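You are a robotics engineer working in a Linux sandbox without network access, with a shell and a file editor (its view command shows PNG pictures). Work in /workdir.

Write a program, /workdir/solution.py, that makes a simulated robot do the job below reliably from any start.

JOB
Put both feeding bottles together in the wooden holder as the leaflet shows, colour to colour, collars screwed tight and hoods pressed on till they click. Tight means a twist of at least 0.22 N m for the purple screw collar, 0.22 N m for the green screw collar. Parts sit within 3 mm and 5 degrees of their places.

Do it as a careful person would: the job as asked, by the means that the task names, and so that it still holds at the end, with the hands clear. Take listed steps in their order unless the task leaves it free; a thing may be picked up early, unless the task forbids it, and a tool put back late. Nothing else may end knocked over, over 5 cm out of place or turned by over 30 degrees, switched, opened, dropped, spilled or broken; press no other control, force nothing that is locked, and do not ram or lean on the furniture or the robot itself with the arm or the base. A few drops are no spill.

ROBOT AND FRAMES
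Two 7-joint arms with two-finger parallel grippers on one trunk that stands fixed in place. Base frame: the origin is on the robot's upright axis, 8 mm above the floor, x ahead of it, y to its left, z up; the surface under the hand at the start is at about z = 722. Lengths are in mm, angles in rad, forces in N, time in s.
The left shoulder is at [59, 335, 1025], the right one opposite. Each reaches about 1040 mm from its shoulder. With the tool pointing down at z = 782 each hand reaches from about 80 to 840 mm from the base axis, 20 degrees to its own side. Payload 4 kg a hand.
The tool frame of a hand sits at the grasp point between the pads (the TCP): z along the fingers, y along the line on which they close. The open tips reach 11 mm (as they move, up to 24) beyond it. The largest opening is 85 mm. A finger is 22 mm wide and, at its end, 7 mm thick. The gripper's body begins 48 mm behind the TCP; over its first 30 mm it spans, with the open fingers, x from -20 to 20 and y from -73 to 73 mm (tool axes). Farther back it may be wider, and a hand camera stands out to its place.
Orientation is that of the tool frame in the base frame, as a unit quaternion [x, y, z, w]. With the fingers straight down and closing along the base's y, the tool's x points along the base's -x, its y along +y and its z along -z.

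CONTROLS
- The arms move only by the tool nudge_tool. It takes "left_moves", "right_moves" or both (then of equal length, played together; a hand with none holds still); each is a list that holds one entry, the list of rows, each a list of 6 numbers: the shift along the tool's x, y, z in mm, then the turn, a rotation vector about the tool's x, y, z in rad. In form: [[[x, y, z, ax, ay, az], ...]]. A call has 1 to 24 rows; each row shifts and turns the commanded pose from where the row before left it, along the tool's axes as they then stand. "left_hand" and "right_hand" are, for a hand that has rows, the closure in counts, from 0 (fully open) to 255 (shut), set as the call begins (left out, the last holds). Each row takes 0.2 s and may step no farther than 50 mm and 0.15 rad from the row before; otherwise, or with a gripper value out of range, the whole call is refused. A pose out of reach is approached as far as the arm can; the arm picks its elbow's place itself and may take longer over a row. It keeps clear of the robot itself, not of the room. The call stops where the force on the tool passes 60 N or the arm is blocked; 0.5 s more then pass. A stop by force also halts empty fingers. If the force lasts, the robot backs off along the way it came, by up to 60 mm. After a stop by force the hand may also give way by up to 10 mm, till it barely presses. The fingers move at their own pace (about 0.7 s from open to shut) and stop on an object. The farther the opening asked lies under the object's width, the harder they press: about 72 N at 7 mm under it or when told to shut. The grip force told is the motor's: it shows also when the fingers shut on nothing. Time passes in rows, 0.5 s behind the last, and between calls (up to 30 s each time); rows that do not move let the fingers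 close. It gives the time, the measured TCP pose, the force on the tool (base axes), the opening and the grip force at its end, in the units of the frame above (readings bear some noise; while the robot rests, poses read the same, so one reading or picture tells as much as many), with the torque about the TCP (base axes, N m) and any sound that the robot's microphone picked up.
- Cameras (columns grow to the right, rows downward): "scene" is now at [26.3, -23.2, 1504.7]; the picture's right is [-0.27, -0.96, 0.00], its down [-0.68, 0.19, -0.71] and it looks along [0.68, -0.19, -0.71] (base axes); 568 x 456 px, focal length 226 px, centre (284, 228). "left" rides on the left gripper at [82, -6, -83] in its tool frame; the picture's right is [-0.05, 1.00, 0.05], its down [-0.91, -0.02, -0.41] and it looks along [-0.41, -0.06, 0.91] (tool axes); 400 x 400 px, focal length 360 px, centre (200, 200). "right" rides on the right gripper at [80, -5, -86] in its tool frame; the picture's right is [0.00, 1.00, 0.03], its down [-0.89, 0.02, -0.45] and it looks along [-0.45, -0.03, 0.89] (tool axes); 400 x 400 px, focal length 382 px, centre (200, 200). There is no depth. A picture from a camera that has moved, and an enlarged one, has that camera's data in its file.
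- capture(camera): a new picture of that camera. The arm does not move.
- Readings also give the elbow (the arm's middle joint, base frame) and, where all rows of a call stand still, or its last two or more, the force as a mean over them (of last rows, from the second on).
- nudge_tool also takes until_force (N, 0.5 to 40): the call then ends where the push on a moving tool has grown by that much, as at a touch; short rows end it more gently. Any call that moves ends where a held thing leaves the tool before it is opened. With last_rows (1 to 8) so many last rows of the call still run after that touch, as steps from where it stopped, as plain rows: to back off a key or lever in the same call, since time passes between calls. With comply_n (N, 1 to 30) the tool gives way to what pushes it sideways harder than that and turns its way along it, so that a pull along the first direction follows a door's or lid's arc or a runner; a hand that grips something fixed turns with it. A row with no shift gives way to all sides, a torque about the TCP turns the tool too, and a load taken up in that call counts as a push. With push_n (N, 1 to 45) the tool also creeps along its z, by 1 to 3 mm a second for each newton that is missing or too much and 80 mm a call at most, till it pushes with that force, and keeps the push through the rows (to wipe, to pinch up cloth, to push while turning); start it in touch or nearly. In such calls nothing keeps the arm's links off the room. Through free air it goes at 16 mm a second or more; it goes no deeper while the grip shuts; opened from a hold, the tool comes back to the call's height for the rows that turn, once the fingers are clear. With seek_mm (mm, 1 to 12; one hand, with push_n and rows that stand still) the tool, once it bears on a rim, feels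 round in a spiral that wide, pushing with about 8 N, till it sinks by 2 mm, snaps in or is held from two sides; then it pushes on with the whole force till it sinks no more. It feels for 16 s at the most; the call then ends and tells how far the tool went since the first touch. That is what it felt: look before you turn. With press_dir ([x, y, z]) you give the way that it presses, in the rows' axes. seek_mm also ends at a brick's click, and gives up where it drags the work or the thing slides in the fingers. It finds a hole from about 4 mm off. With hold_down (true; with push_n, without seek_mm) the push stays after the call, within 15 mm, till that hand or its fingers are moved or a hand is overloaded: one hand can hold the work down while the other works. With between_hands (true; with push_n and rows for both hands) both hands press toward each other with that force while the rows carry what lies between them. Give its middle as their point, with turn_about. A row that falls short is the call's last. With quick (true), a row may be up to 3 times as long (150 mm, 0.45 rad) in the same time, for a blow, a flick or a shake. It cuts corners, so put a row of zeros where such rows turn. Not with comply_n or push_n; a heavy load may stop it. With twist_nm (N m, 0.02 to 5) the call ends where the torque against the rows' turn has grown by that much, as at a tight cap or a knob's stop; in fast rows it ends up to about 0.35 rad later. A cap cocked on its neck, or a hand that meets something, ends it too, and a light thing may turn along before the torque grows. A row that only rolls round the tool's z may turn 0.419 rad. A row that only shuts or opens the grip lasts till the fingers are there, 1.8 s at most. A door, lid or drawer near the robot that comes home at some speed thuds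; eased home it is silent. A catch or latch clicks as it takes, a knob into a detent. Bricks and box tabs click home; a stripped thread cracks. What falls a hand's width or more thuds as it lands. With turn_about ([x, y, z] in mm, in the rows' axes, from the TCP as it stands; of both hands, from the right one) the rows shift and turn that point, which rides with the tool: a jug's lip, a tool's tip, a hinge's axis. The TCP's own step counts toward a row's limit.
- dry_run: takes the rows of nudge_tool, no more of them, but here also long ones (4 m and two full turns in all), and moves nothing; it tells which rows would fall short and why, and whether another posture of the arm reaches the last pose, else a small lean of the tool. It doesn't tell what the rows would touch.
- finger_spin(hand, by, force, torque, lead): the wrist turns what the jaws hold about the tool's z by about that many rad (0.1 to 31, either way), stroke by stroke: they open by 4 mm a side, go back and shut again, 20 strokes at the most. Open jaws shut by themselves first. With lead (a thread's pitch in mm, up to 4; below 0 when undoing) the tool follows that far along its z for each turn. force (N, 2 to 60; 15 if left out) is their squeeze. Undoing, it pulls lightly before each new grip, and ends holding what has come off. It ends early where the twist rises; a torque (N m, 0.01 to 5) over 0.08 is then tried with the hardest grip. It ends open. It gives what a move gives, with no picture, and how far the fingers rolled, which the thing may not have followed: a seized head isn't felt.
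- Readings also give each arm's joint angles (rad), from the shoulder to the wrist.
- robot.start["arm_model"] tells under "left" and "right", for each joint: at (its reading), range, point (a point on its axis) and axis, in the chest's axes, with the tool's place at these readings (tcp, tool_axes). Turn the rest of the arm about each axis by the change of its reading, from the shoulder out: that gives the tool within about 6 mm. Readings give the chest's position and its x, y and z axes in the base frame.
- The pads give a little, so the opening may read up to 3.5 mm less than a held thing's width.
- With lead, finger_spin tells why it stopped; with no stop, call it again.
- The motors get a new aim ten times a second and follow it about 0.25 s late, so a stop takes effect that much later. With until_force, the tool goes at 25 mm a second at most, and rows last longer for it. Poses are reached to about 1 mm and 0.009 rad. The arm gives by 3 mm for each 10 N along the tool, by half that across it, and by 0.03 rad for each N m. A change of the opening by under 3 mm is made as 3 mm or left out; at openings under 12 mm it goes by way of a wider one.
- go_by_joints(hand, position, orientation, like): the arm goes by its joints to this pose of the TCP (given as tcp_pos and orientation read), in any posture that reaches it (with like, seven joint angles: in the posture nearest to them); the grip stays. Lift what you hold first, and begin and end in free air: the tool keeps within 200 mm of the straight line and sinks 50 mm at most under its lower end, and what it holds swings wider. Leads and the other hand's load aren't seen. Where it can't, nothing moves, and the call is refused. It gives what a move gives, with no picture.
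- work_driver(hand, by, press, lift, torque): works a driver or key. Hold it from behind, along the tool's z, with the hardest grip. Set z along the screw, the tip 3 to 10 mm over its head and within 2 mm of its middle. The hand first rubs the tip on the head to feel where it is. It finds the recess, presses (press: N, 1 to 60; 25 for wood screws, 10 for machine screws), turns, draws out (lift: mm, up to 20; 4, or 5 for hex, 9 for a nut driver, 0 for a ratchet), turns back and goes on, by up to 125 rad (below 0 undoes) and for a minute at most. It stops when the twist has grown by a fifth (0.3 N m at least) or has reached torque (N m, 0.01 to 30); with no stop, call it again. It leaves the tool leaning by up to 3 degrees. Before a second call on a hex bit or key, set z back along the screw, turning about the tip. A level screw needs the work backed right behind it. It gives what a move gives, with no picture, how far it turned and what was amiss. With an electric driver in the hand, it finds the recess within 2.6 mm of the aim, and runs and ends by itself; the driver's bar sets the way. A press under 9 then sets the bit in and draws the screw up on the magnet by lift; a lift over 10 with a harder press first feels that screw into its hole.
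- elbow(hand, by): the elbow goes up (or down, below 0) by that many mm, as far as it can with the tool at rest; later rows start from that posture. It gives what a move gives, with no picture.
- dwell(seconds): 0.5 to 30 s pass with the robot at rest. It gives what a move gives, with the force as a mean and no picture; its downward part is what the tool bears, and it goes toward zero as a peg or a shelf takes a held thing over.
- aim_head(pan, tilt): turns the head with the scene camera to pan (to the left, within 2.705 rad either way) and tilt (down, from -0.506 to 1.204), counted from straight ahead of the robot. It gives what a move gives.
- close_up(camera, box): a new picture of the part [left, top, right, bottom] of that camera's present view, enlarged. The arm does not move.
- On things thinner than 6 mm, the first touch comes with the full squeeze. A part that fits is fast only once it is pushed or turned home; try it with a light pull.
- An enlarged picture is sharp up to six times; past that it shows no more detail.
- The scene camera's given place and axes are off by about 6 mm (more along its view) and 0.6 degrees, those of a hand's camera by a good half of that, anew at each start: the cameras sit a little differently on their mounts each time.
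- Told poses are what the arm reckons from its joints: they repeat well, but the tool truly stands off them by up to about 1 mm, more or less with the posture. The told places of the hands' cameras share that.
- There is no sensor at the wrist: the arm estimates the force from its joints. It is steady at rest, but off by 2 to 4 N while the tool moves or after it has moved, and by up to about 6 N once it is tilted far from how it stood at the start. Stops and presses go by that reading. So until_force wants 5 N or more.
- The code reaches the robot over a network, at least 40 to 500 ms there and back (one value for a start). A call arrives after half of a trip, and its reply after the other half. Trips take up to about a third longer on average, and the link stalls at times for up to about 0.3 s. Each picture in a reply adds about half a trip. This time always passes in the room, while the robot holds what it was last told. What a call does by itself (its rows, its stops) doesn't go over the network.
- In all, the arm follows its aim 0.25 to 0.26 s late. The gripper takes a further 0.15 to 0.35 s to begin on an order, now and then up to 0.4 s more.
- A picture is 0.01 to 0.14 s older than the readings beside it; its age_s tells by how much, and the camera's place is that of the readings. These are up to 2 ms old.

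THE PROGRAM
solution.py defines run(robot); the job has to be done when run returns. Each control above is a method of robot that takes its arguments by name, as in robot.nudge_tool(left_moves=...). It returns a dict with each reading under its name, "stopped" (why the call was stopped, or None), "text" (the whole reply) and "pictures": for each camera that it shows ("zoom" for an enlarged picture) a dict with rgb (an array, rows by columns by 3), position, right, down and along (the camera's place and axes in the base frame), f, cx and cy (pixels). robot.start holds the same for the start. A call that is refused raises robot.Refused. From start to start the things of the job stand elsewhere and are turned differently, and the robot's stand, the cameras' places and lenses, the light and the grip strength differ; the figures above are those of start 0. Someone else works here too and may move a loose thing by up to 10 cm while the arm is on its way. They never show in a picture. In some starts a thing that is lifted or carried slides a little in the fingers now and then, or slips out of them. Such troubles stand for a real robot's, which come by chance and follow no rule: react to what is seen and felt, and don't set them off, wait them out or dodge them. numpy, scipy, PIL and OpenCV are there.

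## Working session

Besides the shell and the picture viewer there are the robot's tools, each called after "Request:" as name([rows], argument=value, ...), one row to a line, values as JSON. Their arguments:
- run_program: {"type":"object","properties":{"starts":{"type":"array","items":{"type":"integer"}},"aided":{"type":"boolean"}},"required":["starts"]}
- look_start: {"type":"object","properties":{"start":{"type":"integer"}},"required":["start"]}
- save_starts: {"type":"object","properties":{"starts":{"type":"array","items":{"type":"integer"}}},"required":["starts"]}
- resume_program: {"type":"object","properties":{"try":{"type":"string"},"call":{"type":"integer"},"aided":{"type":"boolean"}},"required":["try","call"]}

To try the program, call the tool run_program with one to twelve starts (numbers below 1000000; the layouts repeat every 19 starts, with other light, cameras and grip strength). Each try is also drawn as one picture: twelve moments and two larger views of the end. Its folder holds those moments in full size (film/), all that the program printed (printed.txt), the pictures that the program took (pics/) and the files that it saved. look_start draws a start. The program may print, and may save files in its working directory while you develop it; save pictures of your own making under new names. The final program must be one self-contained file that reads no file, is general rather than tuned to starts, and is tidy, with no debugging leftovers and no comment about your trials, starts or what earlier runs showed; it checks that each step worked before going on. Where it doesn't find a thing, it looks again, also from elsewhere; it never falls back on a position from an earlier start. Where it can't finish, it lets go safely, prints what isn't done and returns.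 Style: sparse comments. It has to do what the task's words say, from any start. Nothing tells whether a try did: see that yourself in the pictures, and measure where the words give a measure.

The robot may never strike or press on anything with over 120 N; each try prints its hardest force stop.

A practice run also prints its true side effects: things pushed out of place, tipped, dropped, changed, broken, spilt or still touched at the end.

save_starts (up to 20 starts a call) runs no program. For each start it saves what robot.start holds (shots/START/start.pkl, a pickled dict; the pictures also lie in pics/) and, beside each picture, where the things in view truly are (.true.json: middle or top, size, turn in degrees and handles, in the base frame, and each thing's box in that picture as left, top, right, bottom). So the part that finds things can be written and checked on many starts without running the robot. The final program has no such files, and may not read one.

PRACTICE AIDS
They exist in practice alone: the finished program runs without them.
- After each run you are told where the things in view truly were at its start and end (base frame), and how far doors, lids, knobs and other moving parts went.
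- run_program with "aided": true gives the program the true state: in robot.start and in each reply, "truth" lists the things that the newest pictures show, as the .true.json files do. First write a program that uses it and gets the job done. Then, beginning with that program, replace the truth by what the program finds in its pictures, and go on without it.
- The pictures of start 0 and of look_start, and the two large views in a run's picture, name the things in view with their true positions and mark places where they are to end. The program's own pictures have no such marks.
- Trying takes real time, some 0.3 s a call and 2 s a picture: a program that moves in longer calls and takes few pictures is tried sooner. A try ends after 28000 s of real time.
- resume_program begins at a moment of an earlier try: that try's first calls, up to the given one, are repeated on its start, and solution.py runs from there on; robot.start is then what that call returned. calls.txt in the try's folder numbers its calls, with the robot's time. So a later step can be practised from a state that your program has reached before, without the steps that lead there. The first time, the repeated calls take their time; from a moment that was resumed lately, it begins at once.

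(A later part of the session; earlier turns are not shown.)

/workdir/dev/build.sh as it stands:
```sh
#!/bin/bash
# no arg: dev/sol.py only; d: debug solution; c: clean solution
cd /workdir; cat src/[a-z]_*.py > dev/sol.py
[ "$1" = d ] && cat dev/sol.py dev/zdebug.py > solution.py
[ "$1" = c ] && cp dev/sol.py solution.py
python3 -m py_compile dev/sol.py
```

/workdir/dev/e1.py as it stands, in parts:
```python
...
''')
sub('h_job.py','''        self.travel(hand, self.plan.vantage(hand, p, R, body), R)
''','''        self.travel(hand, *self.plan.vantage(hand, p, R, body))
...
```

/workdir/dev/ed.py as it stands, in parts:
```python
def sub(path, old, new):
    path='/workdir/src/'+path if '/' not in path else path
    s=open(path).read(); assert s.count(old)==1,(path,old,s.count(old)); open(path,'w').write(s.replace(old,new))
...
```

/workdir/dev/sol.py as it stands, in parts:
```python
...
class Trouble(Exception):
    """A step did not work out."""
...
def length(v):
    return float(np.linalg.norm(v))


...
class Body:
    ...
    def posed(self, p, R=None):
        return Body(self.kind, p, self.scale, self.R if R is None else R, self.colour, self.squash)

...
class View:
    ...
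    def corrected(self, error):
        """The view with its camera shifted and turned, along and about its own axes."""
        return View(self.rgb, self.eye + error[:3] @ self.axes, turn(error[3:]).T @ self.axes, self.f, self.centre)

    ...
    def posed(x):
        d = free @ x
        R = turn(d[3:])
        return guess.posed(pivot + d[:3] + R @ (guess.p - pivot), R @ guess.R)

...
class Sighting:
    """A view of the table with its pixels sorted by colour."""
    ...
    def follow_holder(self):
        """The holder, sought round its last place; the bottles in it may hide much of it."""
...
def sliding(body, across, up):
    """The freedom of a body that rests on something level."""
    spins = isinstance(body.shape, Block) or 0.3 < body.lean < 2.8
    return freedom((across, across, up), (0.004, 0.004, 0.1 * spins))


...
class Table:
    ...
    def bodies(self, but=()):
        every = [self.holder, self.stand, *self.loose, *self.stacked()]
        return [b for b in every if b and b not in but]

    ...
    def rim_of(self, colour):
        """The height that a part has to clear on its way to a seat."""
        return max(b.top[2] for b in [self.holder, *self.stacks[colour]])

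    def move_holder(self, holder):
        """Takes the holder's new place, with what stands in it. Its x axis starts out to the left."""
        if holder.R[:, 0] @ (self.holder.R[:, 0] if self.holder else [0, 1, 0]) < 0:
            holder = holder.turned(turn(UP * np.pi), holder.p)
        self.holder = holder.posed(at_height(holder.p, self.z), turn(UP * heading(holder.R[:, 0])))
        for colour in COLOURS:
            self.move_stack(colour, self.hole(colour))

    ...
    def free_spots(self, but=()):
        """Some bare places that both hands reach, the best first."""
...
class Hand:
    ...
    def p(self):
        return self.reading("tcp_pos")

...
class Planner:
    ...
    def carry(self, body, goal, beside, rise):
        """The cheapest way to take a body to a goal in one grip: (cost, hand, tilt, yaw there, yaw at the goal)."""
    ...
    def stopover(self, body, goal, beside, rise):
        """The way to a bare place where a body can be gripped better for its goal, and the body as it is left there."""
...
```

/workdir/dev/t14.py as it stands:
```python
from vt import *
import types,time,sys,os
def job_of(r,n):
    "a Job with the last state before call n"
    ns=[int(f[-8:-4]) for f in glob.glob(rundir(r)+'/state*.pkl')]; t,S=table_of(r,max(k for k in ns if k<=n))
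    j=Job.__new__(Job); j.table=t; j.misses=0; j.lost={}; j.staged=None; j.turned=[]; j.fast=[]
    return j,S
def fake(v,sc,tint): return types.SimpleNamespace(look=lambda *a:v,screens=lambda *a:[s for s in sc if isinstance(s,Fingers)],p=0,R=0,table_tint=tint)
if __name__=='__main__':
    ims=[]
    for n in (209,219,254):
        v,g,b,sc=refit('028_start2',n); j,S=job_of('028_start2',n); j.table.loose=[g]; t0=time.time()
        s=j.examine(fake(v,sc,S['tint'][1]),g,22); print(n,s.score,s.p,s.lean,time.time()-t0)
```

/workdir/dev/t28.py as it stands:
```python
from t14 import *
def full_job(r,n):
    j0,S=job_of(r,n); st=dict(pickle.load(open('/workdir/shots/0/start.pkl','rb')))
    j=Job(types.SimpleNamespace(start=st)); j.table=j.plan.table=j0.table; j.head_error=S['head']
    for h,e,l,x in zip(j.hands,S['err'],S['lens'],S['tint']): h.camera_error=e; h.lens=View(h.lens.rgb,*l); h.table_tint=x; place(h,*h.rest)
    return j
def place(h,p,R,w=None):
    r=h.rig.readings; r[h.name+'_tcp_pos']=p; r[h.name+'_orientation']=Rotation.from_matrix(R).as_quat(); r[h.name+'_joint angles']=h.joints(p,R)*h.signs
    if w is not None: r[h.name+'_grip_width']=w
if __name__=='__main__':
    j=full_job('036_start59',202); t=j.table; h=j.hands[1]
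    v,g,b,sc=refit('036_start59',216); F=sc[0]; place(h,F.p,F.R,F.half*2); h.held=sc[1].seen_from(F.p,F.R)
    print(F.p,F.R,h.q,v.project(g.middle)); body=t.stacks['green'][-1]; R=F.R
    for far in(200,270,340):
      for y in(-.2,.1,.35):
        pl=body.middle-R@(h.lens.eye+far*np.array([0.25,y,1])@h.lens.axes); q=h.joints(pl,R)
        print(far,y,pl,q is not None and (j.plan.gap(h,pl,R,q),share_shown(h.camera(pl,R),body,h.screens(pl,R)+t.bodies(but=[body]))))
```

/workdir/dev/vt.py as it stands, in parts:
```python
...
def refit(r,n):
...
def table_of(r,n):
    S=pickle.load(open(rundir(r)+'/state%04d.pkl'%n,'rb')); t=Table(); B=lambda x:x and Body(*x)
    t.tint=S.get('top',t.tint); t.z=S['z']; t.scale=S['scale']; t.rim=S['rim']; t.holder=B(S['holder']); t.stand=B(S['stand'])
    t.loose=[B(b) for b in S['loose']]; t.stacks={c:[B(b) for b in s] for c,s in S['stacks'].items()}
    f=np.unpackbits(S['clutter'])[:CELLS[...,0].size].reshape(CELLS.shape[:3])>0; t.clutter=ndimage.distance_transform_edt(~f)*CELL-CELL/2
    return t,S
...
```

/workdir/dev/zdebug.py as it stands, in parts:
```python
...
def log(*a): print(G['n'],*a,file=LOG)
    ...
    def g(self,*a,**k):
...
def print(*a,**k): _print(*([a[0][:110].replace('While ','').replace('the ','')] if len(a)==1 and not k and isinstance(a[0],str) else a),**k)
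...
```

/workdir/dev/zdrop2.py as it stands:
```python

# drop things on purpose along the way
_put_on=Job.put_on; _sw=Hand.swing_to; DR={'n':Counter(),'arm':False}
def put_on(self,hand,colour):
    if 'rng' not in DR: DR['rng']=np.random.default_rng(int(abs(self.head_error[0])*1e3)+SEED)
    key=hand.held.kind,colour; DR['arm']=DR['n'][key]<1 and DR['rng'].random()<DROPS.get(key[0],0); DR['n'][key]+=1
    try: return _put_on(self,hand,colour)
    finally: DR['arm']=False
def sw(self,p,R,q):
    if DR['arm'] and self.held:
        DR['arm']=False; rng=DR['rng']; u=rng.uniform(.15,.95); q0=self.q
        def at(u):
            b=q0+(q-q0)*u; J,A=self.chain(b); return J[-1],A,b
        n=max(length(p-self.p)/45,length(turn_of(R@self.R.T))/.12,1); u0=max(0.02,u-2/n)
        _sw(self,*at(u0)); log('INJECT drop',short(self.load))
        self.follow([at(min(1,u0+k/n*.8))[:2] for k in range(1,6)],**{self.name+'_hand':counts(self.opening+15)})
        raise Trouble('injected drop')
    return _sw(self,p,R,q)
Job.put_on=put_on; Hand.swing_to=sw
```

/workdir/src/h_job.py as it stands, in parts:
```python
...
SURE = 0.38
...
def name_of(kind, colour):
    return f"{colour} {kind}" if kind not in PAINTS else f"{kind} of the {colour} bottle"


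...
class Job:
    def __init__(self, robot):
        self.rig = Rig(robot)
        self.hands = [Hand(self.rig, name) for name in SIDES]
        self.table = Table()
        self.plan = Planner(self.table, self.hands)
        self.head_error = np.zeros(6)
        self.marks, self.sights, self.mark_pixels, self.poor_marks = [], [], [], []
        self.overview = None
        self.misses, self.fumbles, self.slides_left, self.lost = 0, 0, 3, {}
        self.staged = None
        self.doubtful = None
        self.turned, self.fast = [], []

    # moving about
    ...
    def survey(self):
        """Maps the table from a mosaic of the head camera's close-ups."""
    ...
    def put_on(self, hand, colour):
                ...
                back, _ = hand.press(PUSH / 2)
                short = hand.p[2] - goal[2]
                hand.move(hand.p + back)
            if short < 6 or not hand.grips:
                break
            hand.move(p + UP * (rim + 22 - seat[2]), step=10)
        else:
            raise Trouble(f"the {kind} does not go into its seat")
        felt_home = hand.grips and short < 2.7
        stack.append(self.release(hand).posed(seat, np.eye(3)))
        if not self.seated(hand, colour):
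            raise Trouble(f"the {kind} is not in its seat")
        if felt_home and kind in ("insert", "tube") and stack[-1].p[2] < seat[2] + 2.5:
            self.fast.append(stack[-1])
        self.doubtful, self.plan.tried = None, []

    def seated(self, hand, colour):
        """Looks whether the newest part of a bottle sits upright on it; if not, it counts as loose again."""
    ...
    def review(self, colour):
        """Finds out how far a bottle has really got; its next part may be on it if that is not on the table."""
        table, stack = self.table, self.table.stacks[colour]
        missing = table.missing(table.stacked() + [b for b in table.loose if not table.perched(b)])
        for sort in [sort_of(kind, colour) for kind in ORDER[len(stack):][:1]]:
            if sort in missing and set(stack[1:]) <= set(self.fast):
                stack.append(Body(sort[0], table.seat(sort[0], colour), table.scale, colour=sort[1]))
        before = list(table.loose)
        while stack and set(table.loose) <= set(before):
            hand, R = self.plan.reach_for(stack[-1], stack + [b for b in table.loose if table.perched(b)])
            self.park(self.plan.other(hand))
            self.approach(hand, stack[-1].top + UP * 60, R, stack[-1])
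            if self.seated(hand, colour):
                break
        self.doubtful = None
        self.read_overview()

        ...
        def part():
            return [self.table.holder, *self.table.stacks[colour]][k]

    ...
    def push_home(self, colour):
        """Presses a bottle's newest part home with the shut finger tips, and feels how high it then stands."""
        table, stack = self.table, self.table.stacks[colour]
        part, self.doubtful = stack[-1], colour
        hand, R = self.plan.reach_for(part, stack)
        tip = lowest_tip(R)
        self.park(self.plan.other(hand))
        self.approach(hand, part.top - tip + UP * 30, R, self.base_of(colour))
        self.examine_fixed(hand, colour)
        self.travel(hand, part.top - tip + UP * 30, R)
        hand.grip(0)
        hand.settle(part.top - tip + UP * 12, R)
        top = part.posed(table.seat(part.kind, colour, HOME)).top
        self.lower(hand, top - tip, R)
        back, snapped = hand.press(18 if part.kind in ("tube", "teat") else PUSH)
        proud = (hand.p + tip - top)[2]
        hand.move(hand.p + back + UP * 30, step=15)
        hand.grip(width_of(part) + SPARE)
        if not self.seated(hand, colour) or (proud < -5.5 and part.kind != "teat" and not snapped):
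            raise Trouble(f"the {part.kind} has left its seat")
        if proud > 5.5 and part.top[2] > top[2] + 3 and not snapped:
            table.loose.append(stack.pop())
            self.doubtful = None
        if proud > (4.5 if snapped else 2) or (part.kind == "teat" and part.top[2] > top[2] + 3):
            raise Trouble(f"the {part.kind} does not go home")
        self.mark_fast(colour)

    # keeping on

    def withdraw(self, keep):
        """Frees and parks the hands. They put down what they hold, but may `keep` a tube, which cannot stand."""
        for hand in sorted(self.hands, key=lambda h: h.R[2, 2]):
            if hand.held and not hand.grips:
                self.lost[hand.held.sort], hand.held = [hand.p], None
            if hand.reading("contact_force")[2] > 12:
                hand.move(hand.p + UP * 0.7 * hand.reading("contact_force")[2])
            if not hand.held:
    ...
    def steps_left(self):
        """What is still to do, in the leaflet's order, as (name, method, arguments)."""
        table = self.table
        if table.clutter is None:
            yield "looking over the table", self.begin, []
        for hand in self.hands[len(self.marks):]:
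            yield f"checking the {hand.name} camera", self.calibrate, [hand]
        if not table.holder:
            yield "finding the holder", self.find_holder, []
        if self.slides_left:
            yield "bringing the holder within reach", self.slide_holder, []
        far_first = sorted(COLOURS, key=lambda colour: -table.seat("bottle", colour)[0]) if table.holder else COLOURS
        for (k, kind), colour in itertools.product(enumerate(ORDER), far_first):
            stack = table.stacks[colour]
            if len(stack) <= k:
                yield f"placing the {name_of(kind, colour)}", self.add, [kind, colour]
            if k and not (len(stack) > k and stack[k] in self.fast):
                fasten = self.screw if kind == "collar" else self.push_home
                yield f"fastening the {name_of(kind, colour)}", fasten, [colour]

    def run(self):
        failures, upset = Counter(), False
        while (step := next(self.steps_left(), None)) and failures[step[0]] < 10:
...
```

```bash
cd /workdir/dev; cat > /tmp/e.py <<'E'
from ed import *
f='h_job.py'
sub(f,'''        self.staged = None
        self.doubtful = None
        self.turned, self.fast = [], []
''','''        self.staged = self.doubtful = self.felt_empty = None
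        self.turned, self.fast, self.finished = [], [], False
''')
sub(f,'''        felt_home = hand.grips and short < 2.7
''','''        felt_home, self.felt_empty = hand.grips and short < 2.7, None
''')
sub(f,'''            if sort in missing and set(stack[1:]) <= set(self.fast):''','''            if sort in missing and set(stack[1:]) <= set(self.fast) and colour != self.felt_empty:''')
sub(f,'''        if not self.seated(hand, colour) or (proud < -5.5 and part.kind != "teat" and not snapped):
            raise Trouble(f"the {part.kind} has left its seat")
''','''        if proud < -5.5 and part.kind != "teat" and not snapped:
            self.felt_empty = colour
            stack.pop()
        if part not in stack or not self.seated(hand, colour):
            raise Trouble(f"the {part.kind} has left its seat")
''')
sub(f,'''    # keeping on
''','''    def look_over(self):
        """Makes sure that the finished bottles still stand upright in their holes."""
        self.survey()
        table, view = self.table, self.overview.corrected(self.head_error)
        table.move_holder(Sighting(view, table).follow_holder())
        for *_, collar, _ in table.stacks.values():
            seen = fit(view, collar, sliding(collar, 6, 0.7), table.bodies(but=[collar]), search=10, reach=3)
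            if seen.score < SURE or length(seen.p - collar.p) > 9:
                raise Trouble(f"the {collar.colour} bottle does not stand as it should")
        self.finished = True

    # keeping on
''')
sub(f,'''                yield f"fastening the {name_of(kind, colour)}", fasten, [colour]
''','''                yield f"fastening the {name_of(kind, colour)}", fasten, [colour]
        if not self.finished:
            yield "checking the finished bottles", self.look_over, []
''')
E
PYTHONPATH=. python3 /tmp/e.py && ./build.sh; cat ed.py; cat >> zdebug.py <<'E'
_lo=Job.look_over
def lo(self):
    global fit
    f0=fit
    def f1(view,g,*a,**k):
        b=f0(view,g,*a,**k)
        if g.kind=='collar' and g.p[2]>self.table.z+80: log('  final',g.colour,'%.2f'%b.score,b.p-g.p)
        return b
    fit=f1
    try: _lo(self)
    finally: fit=f0
Job.look_over=lo
E
```

```text
def sub(path, old, new):
    path='/workdir/src/'+path if '/' not in path else path
    s=open(path).read(); assert s.count(old)==1,(path,old,s.count(old)); open(path,'w').write(s.replace(old,new))
def between(path, a, b, new):
    path='/workdir/src/'+path if '/' not in path else path
    s=open(path).read(); assert s.count(a)==1,(a,s.count(a)); i=s.index(a); j=s.index(b,i+1) if b else len(s); open(path,'w').write(s[:i]+new+s[j:])
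```

```bash
cd /workdir/dev; cat > /tmp/e.py <<'E'
from ed import *
f='h_job.py'
sub(f,'''        if proud < -5.5 and part.kind != "teat" and not snapped:
            self.felt_empty = colour
            stack.pop()
        if part not in stack or not self.seated(hand, colour):
            raise Trouble(f"the {part.kind} has left its seat")
''','''        if proud < -5.5 and part.kind == "insert":
            self.felt_empty = colour
            stack.pop()
        if part not in stack or not self.seated(hand, colour) or (proud < -5.5 and part.kind != "teat" and not snapped):
            raise Trouble(f"the {part.kind} has left its seat")
''')
E
PYTHONPATH=. python3 /tmp/e.py && ./build.sh
cat > t51.py <<'E'
from t28 import *
import glob
r='045_start220'; n=int(sorted(glob.glob('../runs/%s/state*'%r))[-1][-8:-4])
j=full_job(r,n); t=j.table; P=j.plan
b=refit(r,660)[2]; t.loose=[x for x in t.loose if not(x.kind=='teat' and x.p[1]>300)]+[b]
print([(x.kind,x.p.round()) for x in t.loose], b.axis)
t0=time.time(); print(np.array(t.free_spots([b]))[:,:2].tolist(),time.time()-t0)
for it in range(4):
    seat=t.seat('teat','purple'); errand=b,b.posed(seat,np.eye(3)),t.stacks['purple'],t.rim_of('purple')+45-seat[2]
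    (c,h,tilt,yaw,_),apart=P.carry(*errand); print('direct',c,h.name,tilt,apart)
    if c<12: break
    t0=time.time(); d=P.stopover(*errand); print('stop',d[0],d[1].name,d[2:5],d[5].p,d[5].axis,time.time()-t0)
    t.loose.remove(b); b=d[5]; t.loose.append(b)
E
python3 t51.py
```

```text
[('teat', array([777.,   8., 732.])), ('hood', array([537., 132., 732.])), ('collar', array([752., 139., 732.])), ('hood', array([ 693., -300.,  732.])), ('collar', array([ 566., -453.,  732.])), ('teat', array([613.,  84., 749.]))] [ 0.54 -0.79 -0.28]
[[560.0, -240.0], [540.0, 280.0], [560.0, -320.0], [640.0, 80.0], [600.0, 320.0], [500.0, 40.0], [640.0, -200.0], [720.0, -180.0], [580.0, 220.0], [500.0, 220.0]] 0.11375641822814941
direct 22.692756566409656 right -1.4 1.3608140728746627
stop 2.4762461384100116 right (-1.9, -3.0866724124564073, 3.141592653589793) [ 575.98 -255.98  750.45] [-0.67  0.67 -0.3 ] 6.314959526062012
direct 1.4870836788781185 left -0.9 0.7557715378872443
```

```bash
cd /workdir; dev/build.sh d; tail -3 solution.py
```

```text
    try: _lo(self)
    finally: fit=f0
Job.look_over=lo
```

Request:
run_program(starts=[224,225], aided=true)

```text
start 224: the program ran to its end; ended at 1102 s after 611 calls; force stops 0; side effects: none; picture: runs/046_start224/film.png
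truly, at the start (base frame, mm): bottle holder middle [685.0, -212.0, 752.0], turned -8.0 degrees; purple feeding bottle middle [730.0, -390.0, 798.0], turned -89.0 degrees; vent insert middle [570.0, 210.0, 744.0], turned -151.0 degrees; vent tube middle [702.0, 287.0, 793.0], turned 114.0 degrees; latex teat middle [498.0, -49.0, 758.0], turned -61.0 degrees; green feeding bottle middle [680.0, 33.0, 798.0], turned -33.0 degrees; vent insert middle [546.0, -552.0, 744.0], turned 8.0 degrees; vent tube middle [736.0, 246.0, 793.0], turned -141.0 degrees; latex teat middle [488.0, 251.0, 758.0], turned -15.0 degrees; purple screw collar middle [520.0, -239.0, 743.0], turned -150.0 degrees; purple bottle hood middle [721.0, -519.0, 762.0], turned -130.0 degrees; green screw collar middle [494.0, -496.0, 743.0], turned -63.0 degrees; green bottle hood middle [575.0, -409.0, 762.0], turned 121.0 degrees
truly, at the end (base frame, mm): bottle holder middle [683.0, -212.0, 752.0], turned -8.0 degrees; purple feeding bottle middle [631.0, -206.0, 808.0], turned -77.0 degrees; vent insert middle [632.0, -206.0, 875.0], turned 176.0 degrees; vent tube middle [631.0, -206.0, 843.0], turned 56.0 degrees; latex teat middle [736.0, -220.0, 900.0], turned -93.0 degrees; green feeding bottle middle [736.0, -220.0, 808.0], turned -20.0 degrees; vent tube middle [736.0, -220.0, 843.0], turned -135.0 degrees; latex teat middle [631.0, -206.0, 900.0], turned -63.0 degrees; purple screw collar middle [631.0, -206.0, 871.0], turned -176.0 degrees; purple bottle hood middle [631.0, -206.0, 902.0], turned -101.0 degrees; green screw collar middle [736.0, -220.0, 871.0], turned 174.0 degrees; green bottle hood middle [736.0, -220.0, 902.0], turned 150.0 degrees
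placing tube of green bottle: right hand was stopped on its way: stopped (right hand): h
Both bottles are put together.
real 2114 cpu 72

start 225: the program ran to its end; ended at 1066 s after 624 calls; force stops 0; side effects: none; picture: runs/046_start225/film.png
truly, at the start (base frame, mm): bottle holder middle [664.0, -116.0, 752.0], turned -77.0 degrees; purple feeding bottle middle [540.0, -469.0, 795.0], turned -5.0 degrees; vent insert middle [524.0, -137.0, 744.0], turned 151.0 degrees; vent tube middle [772.0, 335.0, 790.0], turned -46.0 degrees; latex teat middle [692.0, 93.0, 757.0], turned 142.0 degrees; green feeding bottle middle [931.0, 261.0, 795.0], turned -14.0 degrees; vent insert middle [545.0, -274.0, 744.0], turned 160.0 degrees; vent tube middle [765.0, 285.0, 790.0], turned -14.0 degrees; latex teat middle [643.0, -257.0, 757.0], turned -175.0 degrees; purple screw collar middle [770.0, 132.0, 743.0], turned -123.0 degrees; purple bottle hood middle [755.0, -335.0, 761.0], turned 32.0 degrees; green screw collar middle [712.0, -439.0, 743.0], turned -167.0 degrees; green bottle hood middle [629.0, 200.0, 761.0], turned 98.0 degrees; tube stand middle [769.0, 310.0, 752.0], turned -98.0 degrees
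truly, at the end (base frame, mm): bottle holder middle [663.0, -118.0, 752.0], turned -77.0 degrees; purple feeding bottle middle [653.0, -69.0, 805.0], turned 44.0 degrees; vent tube middle [653.0, -70.0, 839.0], turned -85.0 degrees; latex teat middle [653.0, -69.0, 892.0], turned 114.0 degrees; green feeding bottle middle [676.0, -167.0, 805.0], turned -74.0 degrees; vent tube middle [677.0, -168.0, 839.0], turned -64.0 degrees; purple screw collar middle [653.0, -69.0, 864.0], turned -174.0 degrees; purple bottle hood middle [653.0, -69.0, 894.0], turned 65.0 degrees; green screw collar middle [676.0, -167.0, 864.0], turned -165.0 degrees; green bottle hood middle [676.0, -167.0, 894.0], turned 65.0 degrees
placing teat of purple bottle: teat did not come up with hand
Both bottles are put together.
real 2212 cpu 67
```

```bash
cd /workdir/dev; grep -h final ../runs/046*/log.txt; ./tr 046_start224 8 2 | cut -c1-200; ./tr 046_start225 5 2 | cut -c1-200; for r in 044_start209 044_start210 046_start224 046_start225; do grep -c go_by ../runs/$r/calls.txt; done
```

```text
609   final purple 0.95 [ 3.62 -1.25  0.05]
609   final green 0.75 [ 1.98 -0.05  0.02]
622   final purple 0.89 [ 2.64 -1.44  0.05]
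622   final green 0.76 [3.5  0.55 0.05]
145 t=260 add tube green
145 t=260 pick right tube/[737.2 246.1 739.5]^0.00 1.05 1.20
151 fit tube 0.71 p [735.6 246.83 739.28] moved [-1.62 0.69 -0.25] lean 0.001 E[-0.38, 0.81, -0.93]), 0)
156 lower -> short -0.4 off [0.15 0.82] F [0.5 3.8 -0.9]
157 fit tube 0.86 p [736.21 247.41 738.84] moved [0.6 0.58 -0.44] lean 0.001 E[0.25, 1.38, -1.37]), 0)
161 grip -> right asked 8.8 got 15.7 F 56
162 t=287 put_on right green
163 > go_by_joints right stopped (right hand): the held thing left the tool; the commanded pose [730.0, -62.3, 908.9] [1.5, 1.3, 0.5]
163 TROUBLE in put_on the right hand was stopped on its way: stopped (right hand): the held thing left the tool; the commanded pose is now the measured one
253 fit teat 0.76 p [691.69 93.09 732.38] moved [0.1 -0.44 -0.27] lean 0.002 E[-0.27, 0.08, -1.49]), 0)
257 > left r3 held thing left the tool; the comman [689.2, 93.4, 764.3] [1.1, 2.0, 1.7]
258 > left r3 held thing left the tool; the comman [689.3, 93.4, 764.5] [1.1, 2.0, 1.7]
259 grip -> left asked 20.8 got 19.2 F 34
260 > left r2 held thing left the tool; the comman [688.6, 93.6, 775.9] [0.4, 0.9, -0.4]
260 TROUBLE in pick the teat did not come up with the hand
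49
64
78
70
```

```bash
cd /workdir/dev; ./l2 046_start225 246 300 | cut -c1-170; ./l2 046_start224 163 215 | cut -c1-170
```

```text
248 fit teat 0.70 p [691 93.53 732] lean 0.001 E[-0.4 , 0.52, -1.23]), 0)
252 lower -> short 0.2 off [0.14 -0.64] F [-0.1 0.5 2.6]
253 fit teat 0.76 p [691 93.09 732] lean 0.002 E[-0.27, 0.08, -1.49]), 0)
257 > left stopped in row 3 (left hand): the held thing left the tool; the comman [689, 93.4, 764] [1.1, 2.0, 1.7]
258 > left stopped in row 3 (left hand): the held thing left the tool; the comman [689, 93.4, 764] [1.1, 2.0, 1.7]
259 grip -> left asked 20.8 got 19.2 F 34
260 > left stopped in row 2 (left hand): the held thing left the tool; the comman [688, 93.6, 775] [0.4, 0.9, -0.4]
260 TROUBLE in pick the teat did not come up with the hand
262 put_aside left
265 > left touch 3 [577, 81.3, 774] [0.2, -0.3, 2.1]
266 > left touch 5 [578, 81.3, 772] [0.6, -1.4, 1.5]
267 > left touch 4 [577, 81.4, 771] [1.2, -0.8, 0.7]
267 lower -> short 7.0 off [-0.5 -0.5] F [1.2 -0.8 0.7]
274 ov -> teat/[576 82.2 733]^0.00:0.74 hood/purple[757 -335 733]^0.00:0.72 collar/purple[768 136 733]^0.00:0.78 hood/green[625 20
274 pick right teat/[576 82.2 733]^0.00 0.79 0
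279 fit teat 0.76 p [578 79.12 732] lean 0.001 E[-0.18, -0.86, -1.14]), 0)
283 lower -> short -0.6 off [-0.03 -0.24] F [2.4 0.4 -0.3]
284 fit teat 0.76 p [578 79.09 732] lean 0.001 E[-0.31, -0.88, -1.5 ]), 0)
288 grip -> right asked 20.8 got 20.8 F 8
289 put_on right purple
291 fit insert 0.65 p [652 -67.44 858] lean 0.001 E[-0.02, -0.44, -0.48]), 1)
292 fit teat 0.79 p [654 -68.25 944] lean 0.021 E[-0.54, -0.06, -2.06]), 0)
297 lower -> short 0.0 off [-0.39 0.53] F [1.8 0.6 -1.7]
300 fit teat 0.72 p [652 -67.51 867] lean 0.018 E[-0.27, -0.38, -1.25]), 1)
300 push_home purple
163 > go_by_joints right stopped (right hand): the held thing left the tool; the commanded pose [730, -62.3, 908] [1.5, 1.3, 0.5]
163 TROUBLE in put_on the right hand was stopped on its way: stopped (right hand): the held thing left the tool; the commanded pos
175 ov -> teat/[488 250 733]^0.00:0.80 teat/[498 -48.7 733]^0.00:0.77 hood/purple[720 -519 733]^0.00:0.76 collar/purple[520 -239 7
177 fit insert 0.62 p [738 -220 863 ] lean 0.002 E[0.14, -0.27, -0.94]), 0)
177 ov -> teat/[488 250 733]^0.00:0.80 teat/[498 -48.7 733]^0.00:0.77 hood/purple[720 -519 733]^0.00:0.76 collar/purple[520 -239 7
177 pick left tube/[699 -44.3 737]^1.53 6.28 1.40
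182 fit tube 0.86 p [699 -43.9 736] lean 1.527 E[-0.77, -0.23, -0.87]), 88)
186 lower -> short -0.3 off [0.89 -0.23] F [0.5 0.4 0.2]
187 fit tube 0.86 p [699 -43.65 737] lean 1.536 E[-0.48, 0.05, -1.09]), 88)
191 grip -> left asked 8.8 got 15.2 F 58
192 put_on left green
201 fit insert 0.81 p [738 -221 864] lean 0.000 E[0.45, -1.26, -0.3 ]), 0)
202 fit tube 0.86 p [708 -157 794] lean 0.007 E[0.03, -2.35, -1.61]), 0)
211 lower -> short -0.3 off [0.06 -0.4 ] F [-1.7 -2.4 0.3]
```

```bash
cd /workdir/runs; for d in 03[5-9]* 04[0-46]*; do awk -v d=$d '/grip -> /{g=$1} / pick /{k=$5} /held thing left/{split(k,a,"["); printf "%s %s +%d %s z%s\n", d, a[1], $1-g, $3, $(NF-3)}' $d/log.txt; done | column -c 200
```

```text
bash: column: command not found
```

```bash
cd /workdir/runs; for d in 03[5-9]* 04[0-46]*; do awk -v d=$d '/grip -> /{g=$1} / pick /{k=$5} /held thing left/{split(k,a,"/"); match($0,/\[[^]]*\]/); printf "%s %s +%d %s %s; ", substr(d,10), a[1], $1-g, substr($3,1,5), substr($0,RSTART,RLENGTH)}' $d/log.txt; done
```

```text
43 teat +10 nudge [608.6, -297.0, 766.5]; 43 teat +1 nudge [608.6, -297.0, 821.3]; 43 teat +10 nudge [494.1, 52.9, 761.5]; 43 teat +1 nudge [494.3, 53.0, 789.9]; 59 insert +3 go_by [655.3, -252.3, 916.2]; 59 insert +3 in ; 59 insert +2 go_by [683.2, 71.0, 816.9]; 59 insert +2 in ; 63 tube +1 nudge [626.2, 447.5, 896.3]; 63 collar +3 go_by [551.0, 179.6, 933.8]; 63 collar +3 in ; 43 teat +12 nudge [607.7, -295.6, 765.8]; 43 teat +13 nudge [607.8, -295.6, 766.0]; 59 insert +3 go_by [659.9, -225.9, 910.7]; 59 insert +3 in ; 59 tube +2 go_by [521.9, -543.8, 982.7]; 59 tube +2 in ; 59 tube +2 go_by [535.6, 22.7, 1073.6]; 59 tube +2 in ; 59 tube +4 nudge [541.8, 31.2, 788.9]; 63 tube +1 nudge [628.3, 399.8, 899.4]; 63 tube +1 nudge [627.1, 398.3,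 889.4]; 63 tube +2 go_by [642.3, 254.4, 930.7]; 63 tube +2 in ; 60 bottle +1 nudge [389.5, -500.8, 883.3]; 59 collar +2 nudge [464.7, -257.4, 872.1]; 60 insert +3 go_by [383.2, -295.8, 914.1]; 60 insert +3 in ; 60 collar +3 go_by [679.2, -120.0, 963.8]; 60 collar +3 in ; 60 hood +12 nudge [475.2, 57.6, 764.5]; 10 teat +8 nudge [726.3, 112.0, 759.3]; 10 teat +9 nudge [726.4, 112.0, 759.7]; 10 teat +10 nudge [726.3, 111.9, 760.1]; 10 teat +1 nudge [725.9, 112.2, 799.9]; 11 collar +1 nudge [563.4, -453.6, 810.7]; 11 collar +3 go_by [590.3, -214.0, 990.4]; 11 collar +3 in ; 11 hood +1 nudge [691.8, -299.5, 828.0]; 13 tube +3 go_by [688.0, 13.6, 1048.7]; 13 tube +3 in ; 9 teat +10 nudge [499.9, -329.2, 753.7]; 9 teat +11 nudge [499.9, -329.2, 753.8]; 9 teat +12 nudge [499.9, -329.0, 754.1]; 9 teat +1 nudge [499.7, -329.0, 779.7]; 101 teat +1 nudge [718.2, -237.8, 760.4]; 101 teat +10 nudge [539.2, 60.0, 750.6]; 101 teat +1 nudge [538.7, 60.3, 759.6]; 15 teat +10 nudge [486.4, 248.0, 763.6]; 16 hood +1 nudge [625.5, 195.4, 788.2]; 16 the +2 nudge [329.7, 518.9, 1059.3]; 16 the +2 nudge [329.8, 519.0, 1059.4]; 35 tube +2 go_by [648.1, -16.7, 1011.6]; 35 tube +2 in ; 55 hood +3 go_by [651.7, -202.2, 962.8]; 55 hood +3 in ; 55 hood +3 go_by [612.8, -455.0, 962.0]; 55 hood +3 in ; 78 collar +2 go_by [664.8, -73.6, 850.3]; 78 collar +2 in ; 200 teat +1 nudge [735.2, -447.0, 766.8]; 200 the +2 nudge [330.0, 519.2, 1059.9]; 200 teat +9 nudge [726.4, 111.4, 761.2]; 200 teat +10 nudge [726.4, 111.4, 761.2]; 200 teat +11 nudge [726.6, 111.1, 762.1]; 200 teat +1 nudge [726.8, 111.2, 809.5]; 55 insert +3 go_by [676.8, -114.3, 923.7]; 55 insert +3 in ; 209 teat +10 nudge [580.5, -0.5, 750.8]; 210 bottle +2 go_by [609.1, -221.1, 893.7]; 210 bottle +2 in ; 213 bottle +3 go_by [585.5, 295.8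, 958.0]; 213 bottle +3 in ; 213 bottle +2 go_by [627.5, -140.6, 905.1]; 213 bottle +2 in ; 213 hood +3 go_by [631.7, -102.2, 935.2]; 213 hood +3 in ; 224 tube +2 go_by [730.0, -62.3, 908.9]; 224 tube +2 in ; 225 teat +11 nudge [689.2, 93.4, 764.3]; 225 teat +12 nudge [689.3, 93.4, 764.5]; 225 teat +1 nudge [688.6, 93.6, 775.9]; 225 hood +11 nudge [624.7, 195.2, 771.0]; 225 hood +12 nudge [624.9, 195.2, 771.3]; 
```

```bash
cd /workdir; rm -rf src_046; cp -r src src_046; dev/build.sh d; echo "SEED=1; DROPS=dict(bottle=.3,insert=.4,tube=.4,teat=.4,collar=.4,hood=.5)" >> solution.py; cat dev/zdrop2.py >> solution.py
```

```text
(no output)
```

Request:
run_program(starts=[226,227,229,230], aided=true)

```text
start 226: the program ran to its end; ended at 1928 s after 1150 calls; force stops 0; side effects: fb collar1 on the floor; picture: runs/047_start226/film.png
truly, at the start (base frame, mm): bottle holder middle [681.0, -406.0, 754.0], turned 111.0 degrees; purple feeding bottle middle [807.0, -468.0, 795.0], turned 156.0 degrees; vent insert middle [594.0, 188.0, 746.0], turned -97.0 degrees; vent tube middle [663.0, 118.0, 790.0], turned 113.0 degrees; latex teat middle [500.0, -205.0, 758.0], turned 38.0 degrees; green feeding bottle middle [808.0, 85.0, 795.0], turned 50.0 degrees; vent insert middle [676.0, -89.0, 746.0], turned -50.0 degrees; vent tube middle [674.0, 71.0, 790.0], turned 71.0 degrees; latex teat middle [550.0, 106.0, 758.0], turned -114.0 degrees; purple screw collar middle [539.0, -445.0, 745.0], turned 161.0 degrees; purple bottle hood middle [604.0, 46.0, 762.0], turned -165.0 degrees; green screw collar middle [659.0, -174.0, 745.0], turned -48.0 degrees; green bottle hood middle [589.0, -551.0, 762.0], turned -108.0 degrees
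truly, at the end (base frame, mm): bottle holder middle [653.0, -372.0, 754.0], turned 85.0 degrees; purple feeding bottle middle [657.0, -323.0, 805.0], turned 170.0 degrees; latex teat middle [653.0, -421.0, 891.0], turned 119.0 degrees; green feeding bottle middle [649.0, -420.0, 805.0], turned -76.0 degrees; latex teat middle [660.0, -323.0, 891.0], turned 170.0 degrees; purple screw collar middle [445.0, 533.0, 15.0], turned -109.0 degrees; purple bottle hood middle [604.0, 46.0, 762.0], turned -165.0 degrees; green screw collar middle [659.0, -174.0, 745.0], turned -48.0 degrees; green bottle hood middle [589.0, -551.0, 762.0], turned -108.0 degrees
placing green bottle: injected drop
placing tube of purple bottle: injected drop
placing tube of green bottle: injected drop
placing tube of green bottle: right hand has no clear way
placing tube of green bottle: right hand has no clear way
fastening teat of purple bottle: teat does not go home
fastening teat of purple bottle: teat does not go home
fastening teat of purple bottle: teat does not go home
fastening teat of purple bottle: teat does not go home
fastening teat of purple bottle: teat does not go home
fastening teat of purple bottle: teat does not go home
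fastening teat of purple bottle: teat does not go home
fastening teat of purple bottle: teat does not go home
placing teat of green bottle: injected drop
fastening teat of green bottle: teat does not go home
placing purple collar: injected drop
placing purple collar: collar did not come up with hand
placing purple collar: collar is out of reach
placing purple collar: collar is out of reach
placing purple collar: collar is out of reach
placing purple collar: collar is out of reach
placing purple collar: collar is out of reach
placing purple collar: collar is out of reach
placing purple collar: collar is out of reach
placing purple collar: collar is out of reach
Not done: placing purple collar, fastening purple collar, placing green collar, fastening gree
real 2257 cpu 385

start 227: the program ran to its end; ended at 3136 s after 612 calls; force stops 0; side effects: fb bottle0 on the floor; picture: runs/047_start227/film.png
truly, at the start (base frame, mm): bottle holder middle [618.0, 16.0, 751.0], turned 167.0 degrees; purple feeding bottle middle [620.0, -179.0, 796.0], turned -78.0 degrees; vent insert middle [856.0, -96.0, 743.0], turned -163.0 degrees; vent tube middle [745.0, 359.0, 791.0], turned 53.0 degrees; latex teat middle [585.0, 311.0, 756.0], turned -159.0 degrees; green feeding bottle middle [792.0, -7.0, 796.0], turned -16.0 degrees; vent insert middle [585.0, 216.0, 743.0], turned 156.0 degrees; vent tube middle [714.0, 316.0, 791.0], turned 167.0 degrees; latex teat middle [769.0, 113.0, 756.0], turned 0.0 degrees; purple screw collar middle [752.0, -207.0, 742.0], turned -175.0 degrees; purple bottle hood middle [654.0, -101.0, 760.0], turned -59.0 degrees; green screw collar middle [758.0, 469.0, 742.0], turned -179.0 degrees; green bottle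 hood middle [706.0, 527.0, 760.0], turned -94.0 degrees; tube stand middle [729.0, 338.0, 751.0], turned -126.0 degrees
truly, at the end (base frame, mm): bottle holder middle [618.0, 16.0, 751.0], turned 167.0 degrees; purple feeding bottle middle [624.0, -183.0, 796.0], turned -77.0 degrees; vent insert middle [856.0, -96.0, 743.0], turned -163.0 degrees; vent tube middle [745.0, 359.0, 791.0], turned 53.0 degrees; latex teat middle [585.0, 311.0, 756.0], turned -159.0 degrees; green feeding bottle middle [379.0, -90.0, 29.0], turned -103.0 degrees; vent insert middle [585.0, 216.0, 743.0], turned 156.0 degrees; vent tube middle [714.0, 316.0, 791.0], turned 167.0 degrees; latex teat middle [769.0, 113.0, 756.0], turned 0.0 degrees; purple screw collar middle [752.0, -207.0, 742.0], turned -175.0 degrees; purple bottle hood middle [654.0, -101.0, 760.0], turned -59.0 degrees; green screw collar middle [758.0, 469.0, 742.0], turned -179.0 degrees; green bottle hood middle [706.0, 527.0, 760.0], turned -94.0 degrees
placing green bottle: injected drop
placing green bottle: bottle is not where it was seen
placing green bottle: bottle is out of reach
placing green bottle: bottle is out of reach
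placing green bottle: bottle is out of reach
placing green bottle: bottle is not where it was seen
placing green bottle: bottle is out of reach
placing green bottle: bottle is out of reach
placing green bottle: bottle is out of reach
placing green bottle: bottle is not where it was seen
Not done: placing green bottle, placing purple bottle, placing insert of green bottle, fasteni
real 4532 cpu 2390

start 229: the program ran to its end; ended at 1566 s after 779 calls; force stops 0; side effects: none; picture: runs/047_start229/film.png
truly, at the start (base frame, mm): bottle holder middle [652.0, -223.0, 741.0], turned 103.0 degrees; purple feeding bottle middle [846.0, -485.0, 782.0], turned -159.0 degrees; vent insert middle [539.0, 9.0, 734.0], turned -45.0 degrees; vent tube middle [783.0, 205.0, 777.0], turned -17.0 degrees; latex teat middle [747.0, -266.0, 746.0], turned -39.0 degrees; green feeding bottle middle [636.0, 215.0, 782.0], turned 92.0 degrees; vent insert middle [542.0, -391.0, 734.0], turned 79.0 degrees; vent tube middle [758.0, 165.0, 777.0], turned 129.0 degrees; latex teat middle [498.0, 281.0, 746.0], turned 151.0 degrees; purple screw collar middle [475.0, 73.0, 733.0], turned -77.0 degrees; purple bottle hood middle [656.0, 0.0, 750.0], turned -172.0 degrees; green screw collar middle [462.0, -345.0, 733.0], turned -68.0 degrees; green bottle hood middle [605.0, 347.0, 750.0], turned 25.0 degrees; tube stand middle [771.0, 185.0, 741.0], turned -122.0 degrees
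truly, at the end (base frame, mm): bottle holder middle [652.0, -223.0, 741.0], turned 103.0 degrees; purple feeding bottle middle [642.0, -177.0, 792.0], turned -177.0 degrees; vent insert middle [642.0, -178.0, 851.0], turned -79.0 degrees; vent tube middle [641.0, -178.0, 823.0], turned 173.0 degrees; green feeding bottle middle [663.0, -270.0, 792.0], turned 44.0 degrees; vent tube middle [664.0, -270.0, 823.0], turned 112.0 degrees; latex teat middle [642.0, -177.0, 873.0], turned 101.0 degrees; purple screw collar middle [642.0, -177.0, 847.0], turned -40.0 degrees; purple bottle hood middle [642.0, -177.0, 875.0], turned 172.0 degrees; green screw collar middle [663.0, -270.0, 847.0], turned 173.0 degrees; green bottle hood middle [663.0, -270.0, 875.0], turned -33.0 degrees
placing insert of purple bottle: right hand was stopped on its way: stopped (right hand): th
placing tube of purple bottle: injected drop
placing green collar: injected drop
placing purple hood: injected drop
Both bottles are put together.
real 2424 cpu 119

start 230: the program ran to its end; ended at 1451 s after 595 calls; force stops 0; side effects: fb bottle0 on the floor; picture: runs/047_start230/film.png
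truly, at the start (base frame, mm): bottle holder middle [701.0, -307.0, 751.0], turned 97.0 degrees; purple feeding bottle middle [500.0, 247.0, 791.0], turned -92.0 degrees; vent insert middle [783.0, 171.0, 743.0], turned 25.0 degrees; vent tube middle [708.0, 346.0, 786.0], turned 176.0 degrees; latex teat middle [537.0, -115.0, 755.0], turned 6.0 degrees; green feeding bottle middle [583.0, -537.0, 791.0], turned 170.0 degrees; vent insert middle [510.0, -38.0, 743.0], turned -46.0 degrees; vent tube middle [707.0, 300.0, 786.0], turned -128.0 degrees; latex teat middle [631.0, -78.0, 755.0], turned -176.0 degrees; purple screw collar middle [628.0, 14.0, 743.0], turned 172.0 degrees; purple bottle hood middle [566.0, 258.0, 759.0], turned 109.0 degrees; green screw collar middle [466.0, -257.0, 743.0], turned -172.0 degrees; green bottle hood middle [676.0, 204.0, 759.0], turned -51.0 degrees; tube stand middle [707.0, 323.0, 751.0], turned -92.0 degrees
truly, at the end (base frame, mm): bottle holder middle [704.0, -309.0, 751.0], turned 72.0 degrees; purple feeding bottle middle [718.0, -264.0, 800.0], turned -153.0 degrees; vent insert middle [783.0, 171.0, 743.0], turned 25.0 degrees; vent tube middle [708.0, 346.0, 786.0], turned 176.0 degrees; latex teat middle [537.0, -115.0, 755.0], turned 6.0 degrees; green feeding bottle middle [304.0, -678.0, 28.0], turned 37.0 degrees; vent insert middle [510.0, -38.0, 743.0], turned -46.0 degrees; vent tube middle [707.0, 300.0, 786.0], turned -128.0 degrees; latex teat middle [631.0, -78.0, 755.0], turned -176.0 degrees; purple screw collar middle [628.0, 14.0, 743.0], turned 172.0 degrees; purple bottle hood middle [566.0, 258.0, 759.0], turned 109.0 degrees; green screw collar middle [466.0, -257.0, 743.0], turned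 -172.0 degrees; green bottle hood middle [676.0, 204.0, 759.0], turned -51.0 degrees
placing green bottle: injected drop
placing green bottle: bottle is nowhere to be seen
placing green bottle: bottle is nowhere to be seen
placing green bottle: bottle is nowhere to be seen
placing green bottle: bottle is out of reach
placing green bottle: bottle is nowhere to be seen
placing green bottle: bottle is nowhere to be seen
placing green bottle: bottle is nowhere to be seen
placing green bottle: bottle is out of reach
placing green bottle: bottle is out of reach
Not done: placing green bottle, placing insert of purple bottle, fastening insert of purpl
real 1885 cpu 749
```

```bash
cd /workdir/dev; for r in 226 227 230 229; do echo == $r; grep -B1 -A3 INJECT ../runs/047_start$r/log.txt | grep -v "put_on\|recover\|^--" | cut -c1-150; done; python3 - <<'E'
from t28 import *
t,S=table_of('047_start227',int(sorted(glob.glob('../runs/047_start227/state*'))[-1][-8:-4])); print(cv2.approxPolyDP(t.rim,15,True)[:,0].round().tolist())
E
```

```text
== 226
115 INJECT drop bottle/green[ 598.6 -202.7  800.9]^0.00
117    grip -> left asked 85.8 got 85.1 F 0
224 INJECT drop tube/[ 695.5 -137.9  902.6]^0.01
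225    > nudge_tool right  thud, thud  [630.2, -300.5, 1011.6] [2.1, 1.9, -0.3]
300 INJECT drop tube/[556.8 -83.6 799.5]^1.32
302    grip -> left asked 100.1 got 85.1 F 0
662 INJECT drop teat/[ 509.3 -216.   792.3]^0.00
664    grip -> left asked 99.9 got 84.9 F 0
775 INJECT drop collar/purple[ 539.8 -443.9  941.2]^0.01
776    > nudge_tool right  thud  [630.4, -313.3, 965.6] [0.8, 1.8, -1.6]
== 227
46 INJECT drop bottle/green[658.7 -23.  868.5]^0.00
47    > nudge_tool right  thud  [534.6, -62.1, 975.8] [0.1, -1.8, -0.3]
== 230
90 INJECT drop bottle/green[ 631.1 -475.1  802. ]^0.01
92    > nudge_tool left  thud  [329.7, 519.1, 1059.9] [0.6, -1.4, -1.4]
== 229
242 INJECT drop tube/[781.8 198.7 784. ]^0.01
244    grip -> right asked 49.0 got 49.1 F 0
385 INJECT drop collar/green[ 538.5 -315.4  906.2]^0.01
386    > nudge_tool right  thud  [641.1, -248.1, 943.1] [-2.2, 1.2, 0.3]
717 INJECT drop hood/purple[656.9  -3.7 779.7]^0.00
719    grip -> left asked 80.5 got 80.5 F 0
[[547.0, -628.0], [518.0, -499.0], [431.0, 652.0], [1128.0, 719.0], [1166.0, 579.0], [1257.0, -565.0]]
```

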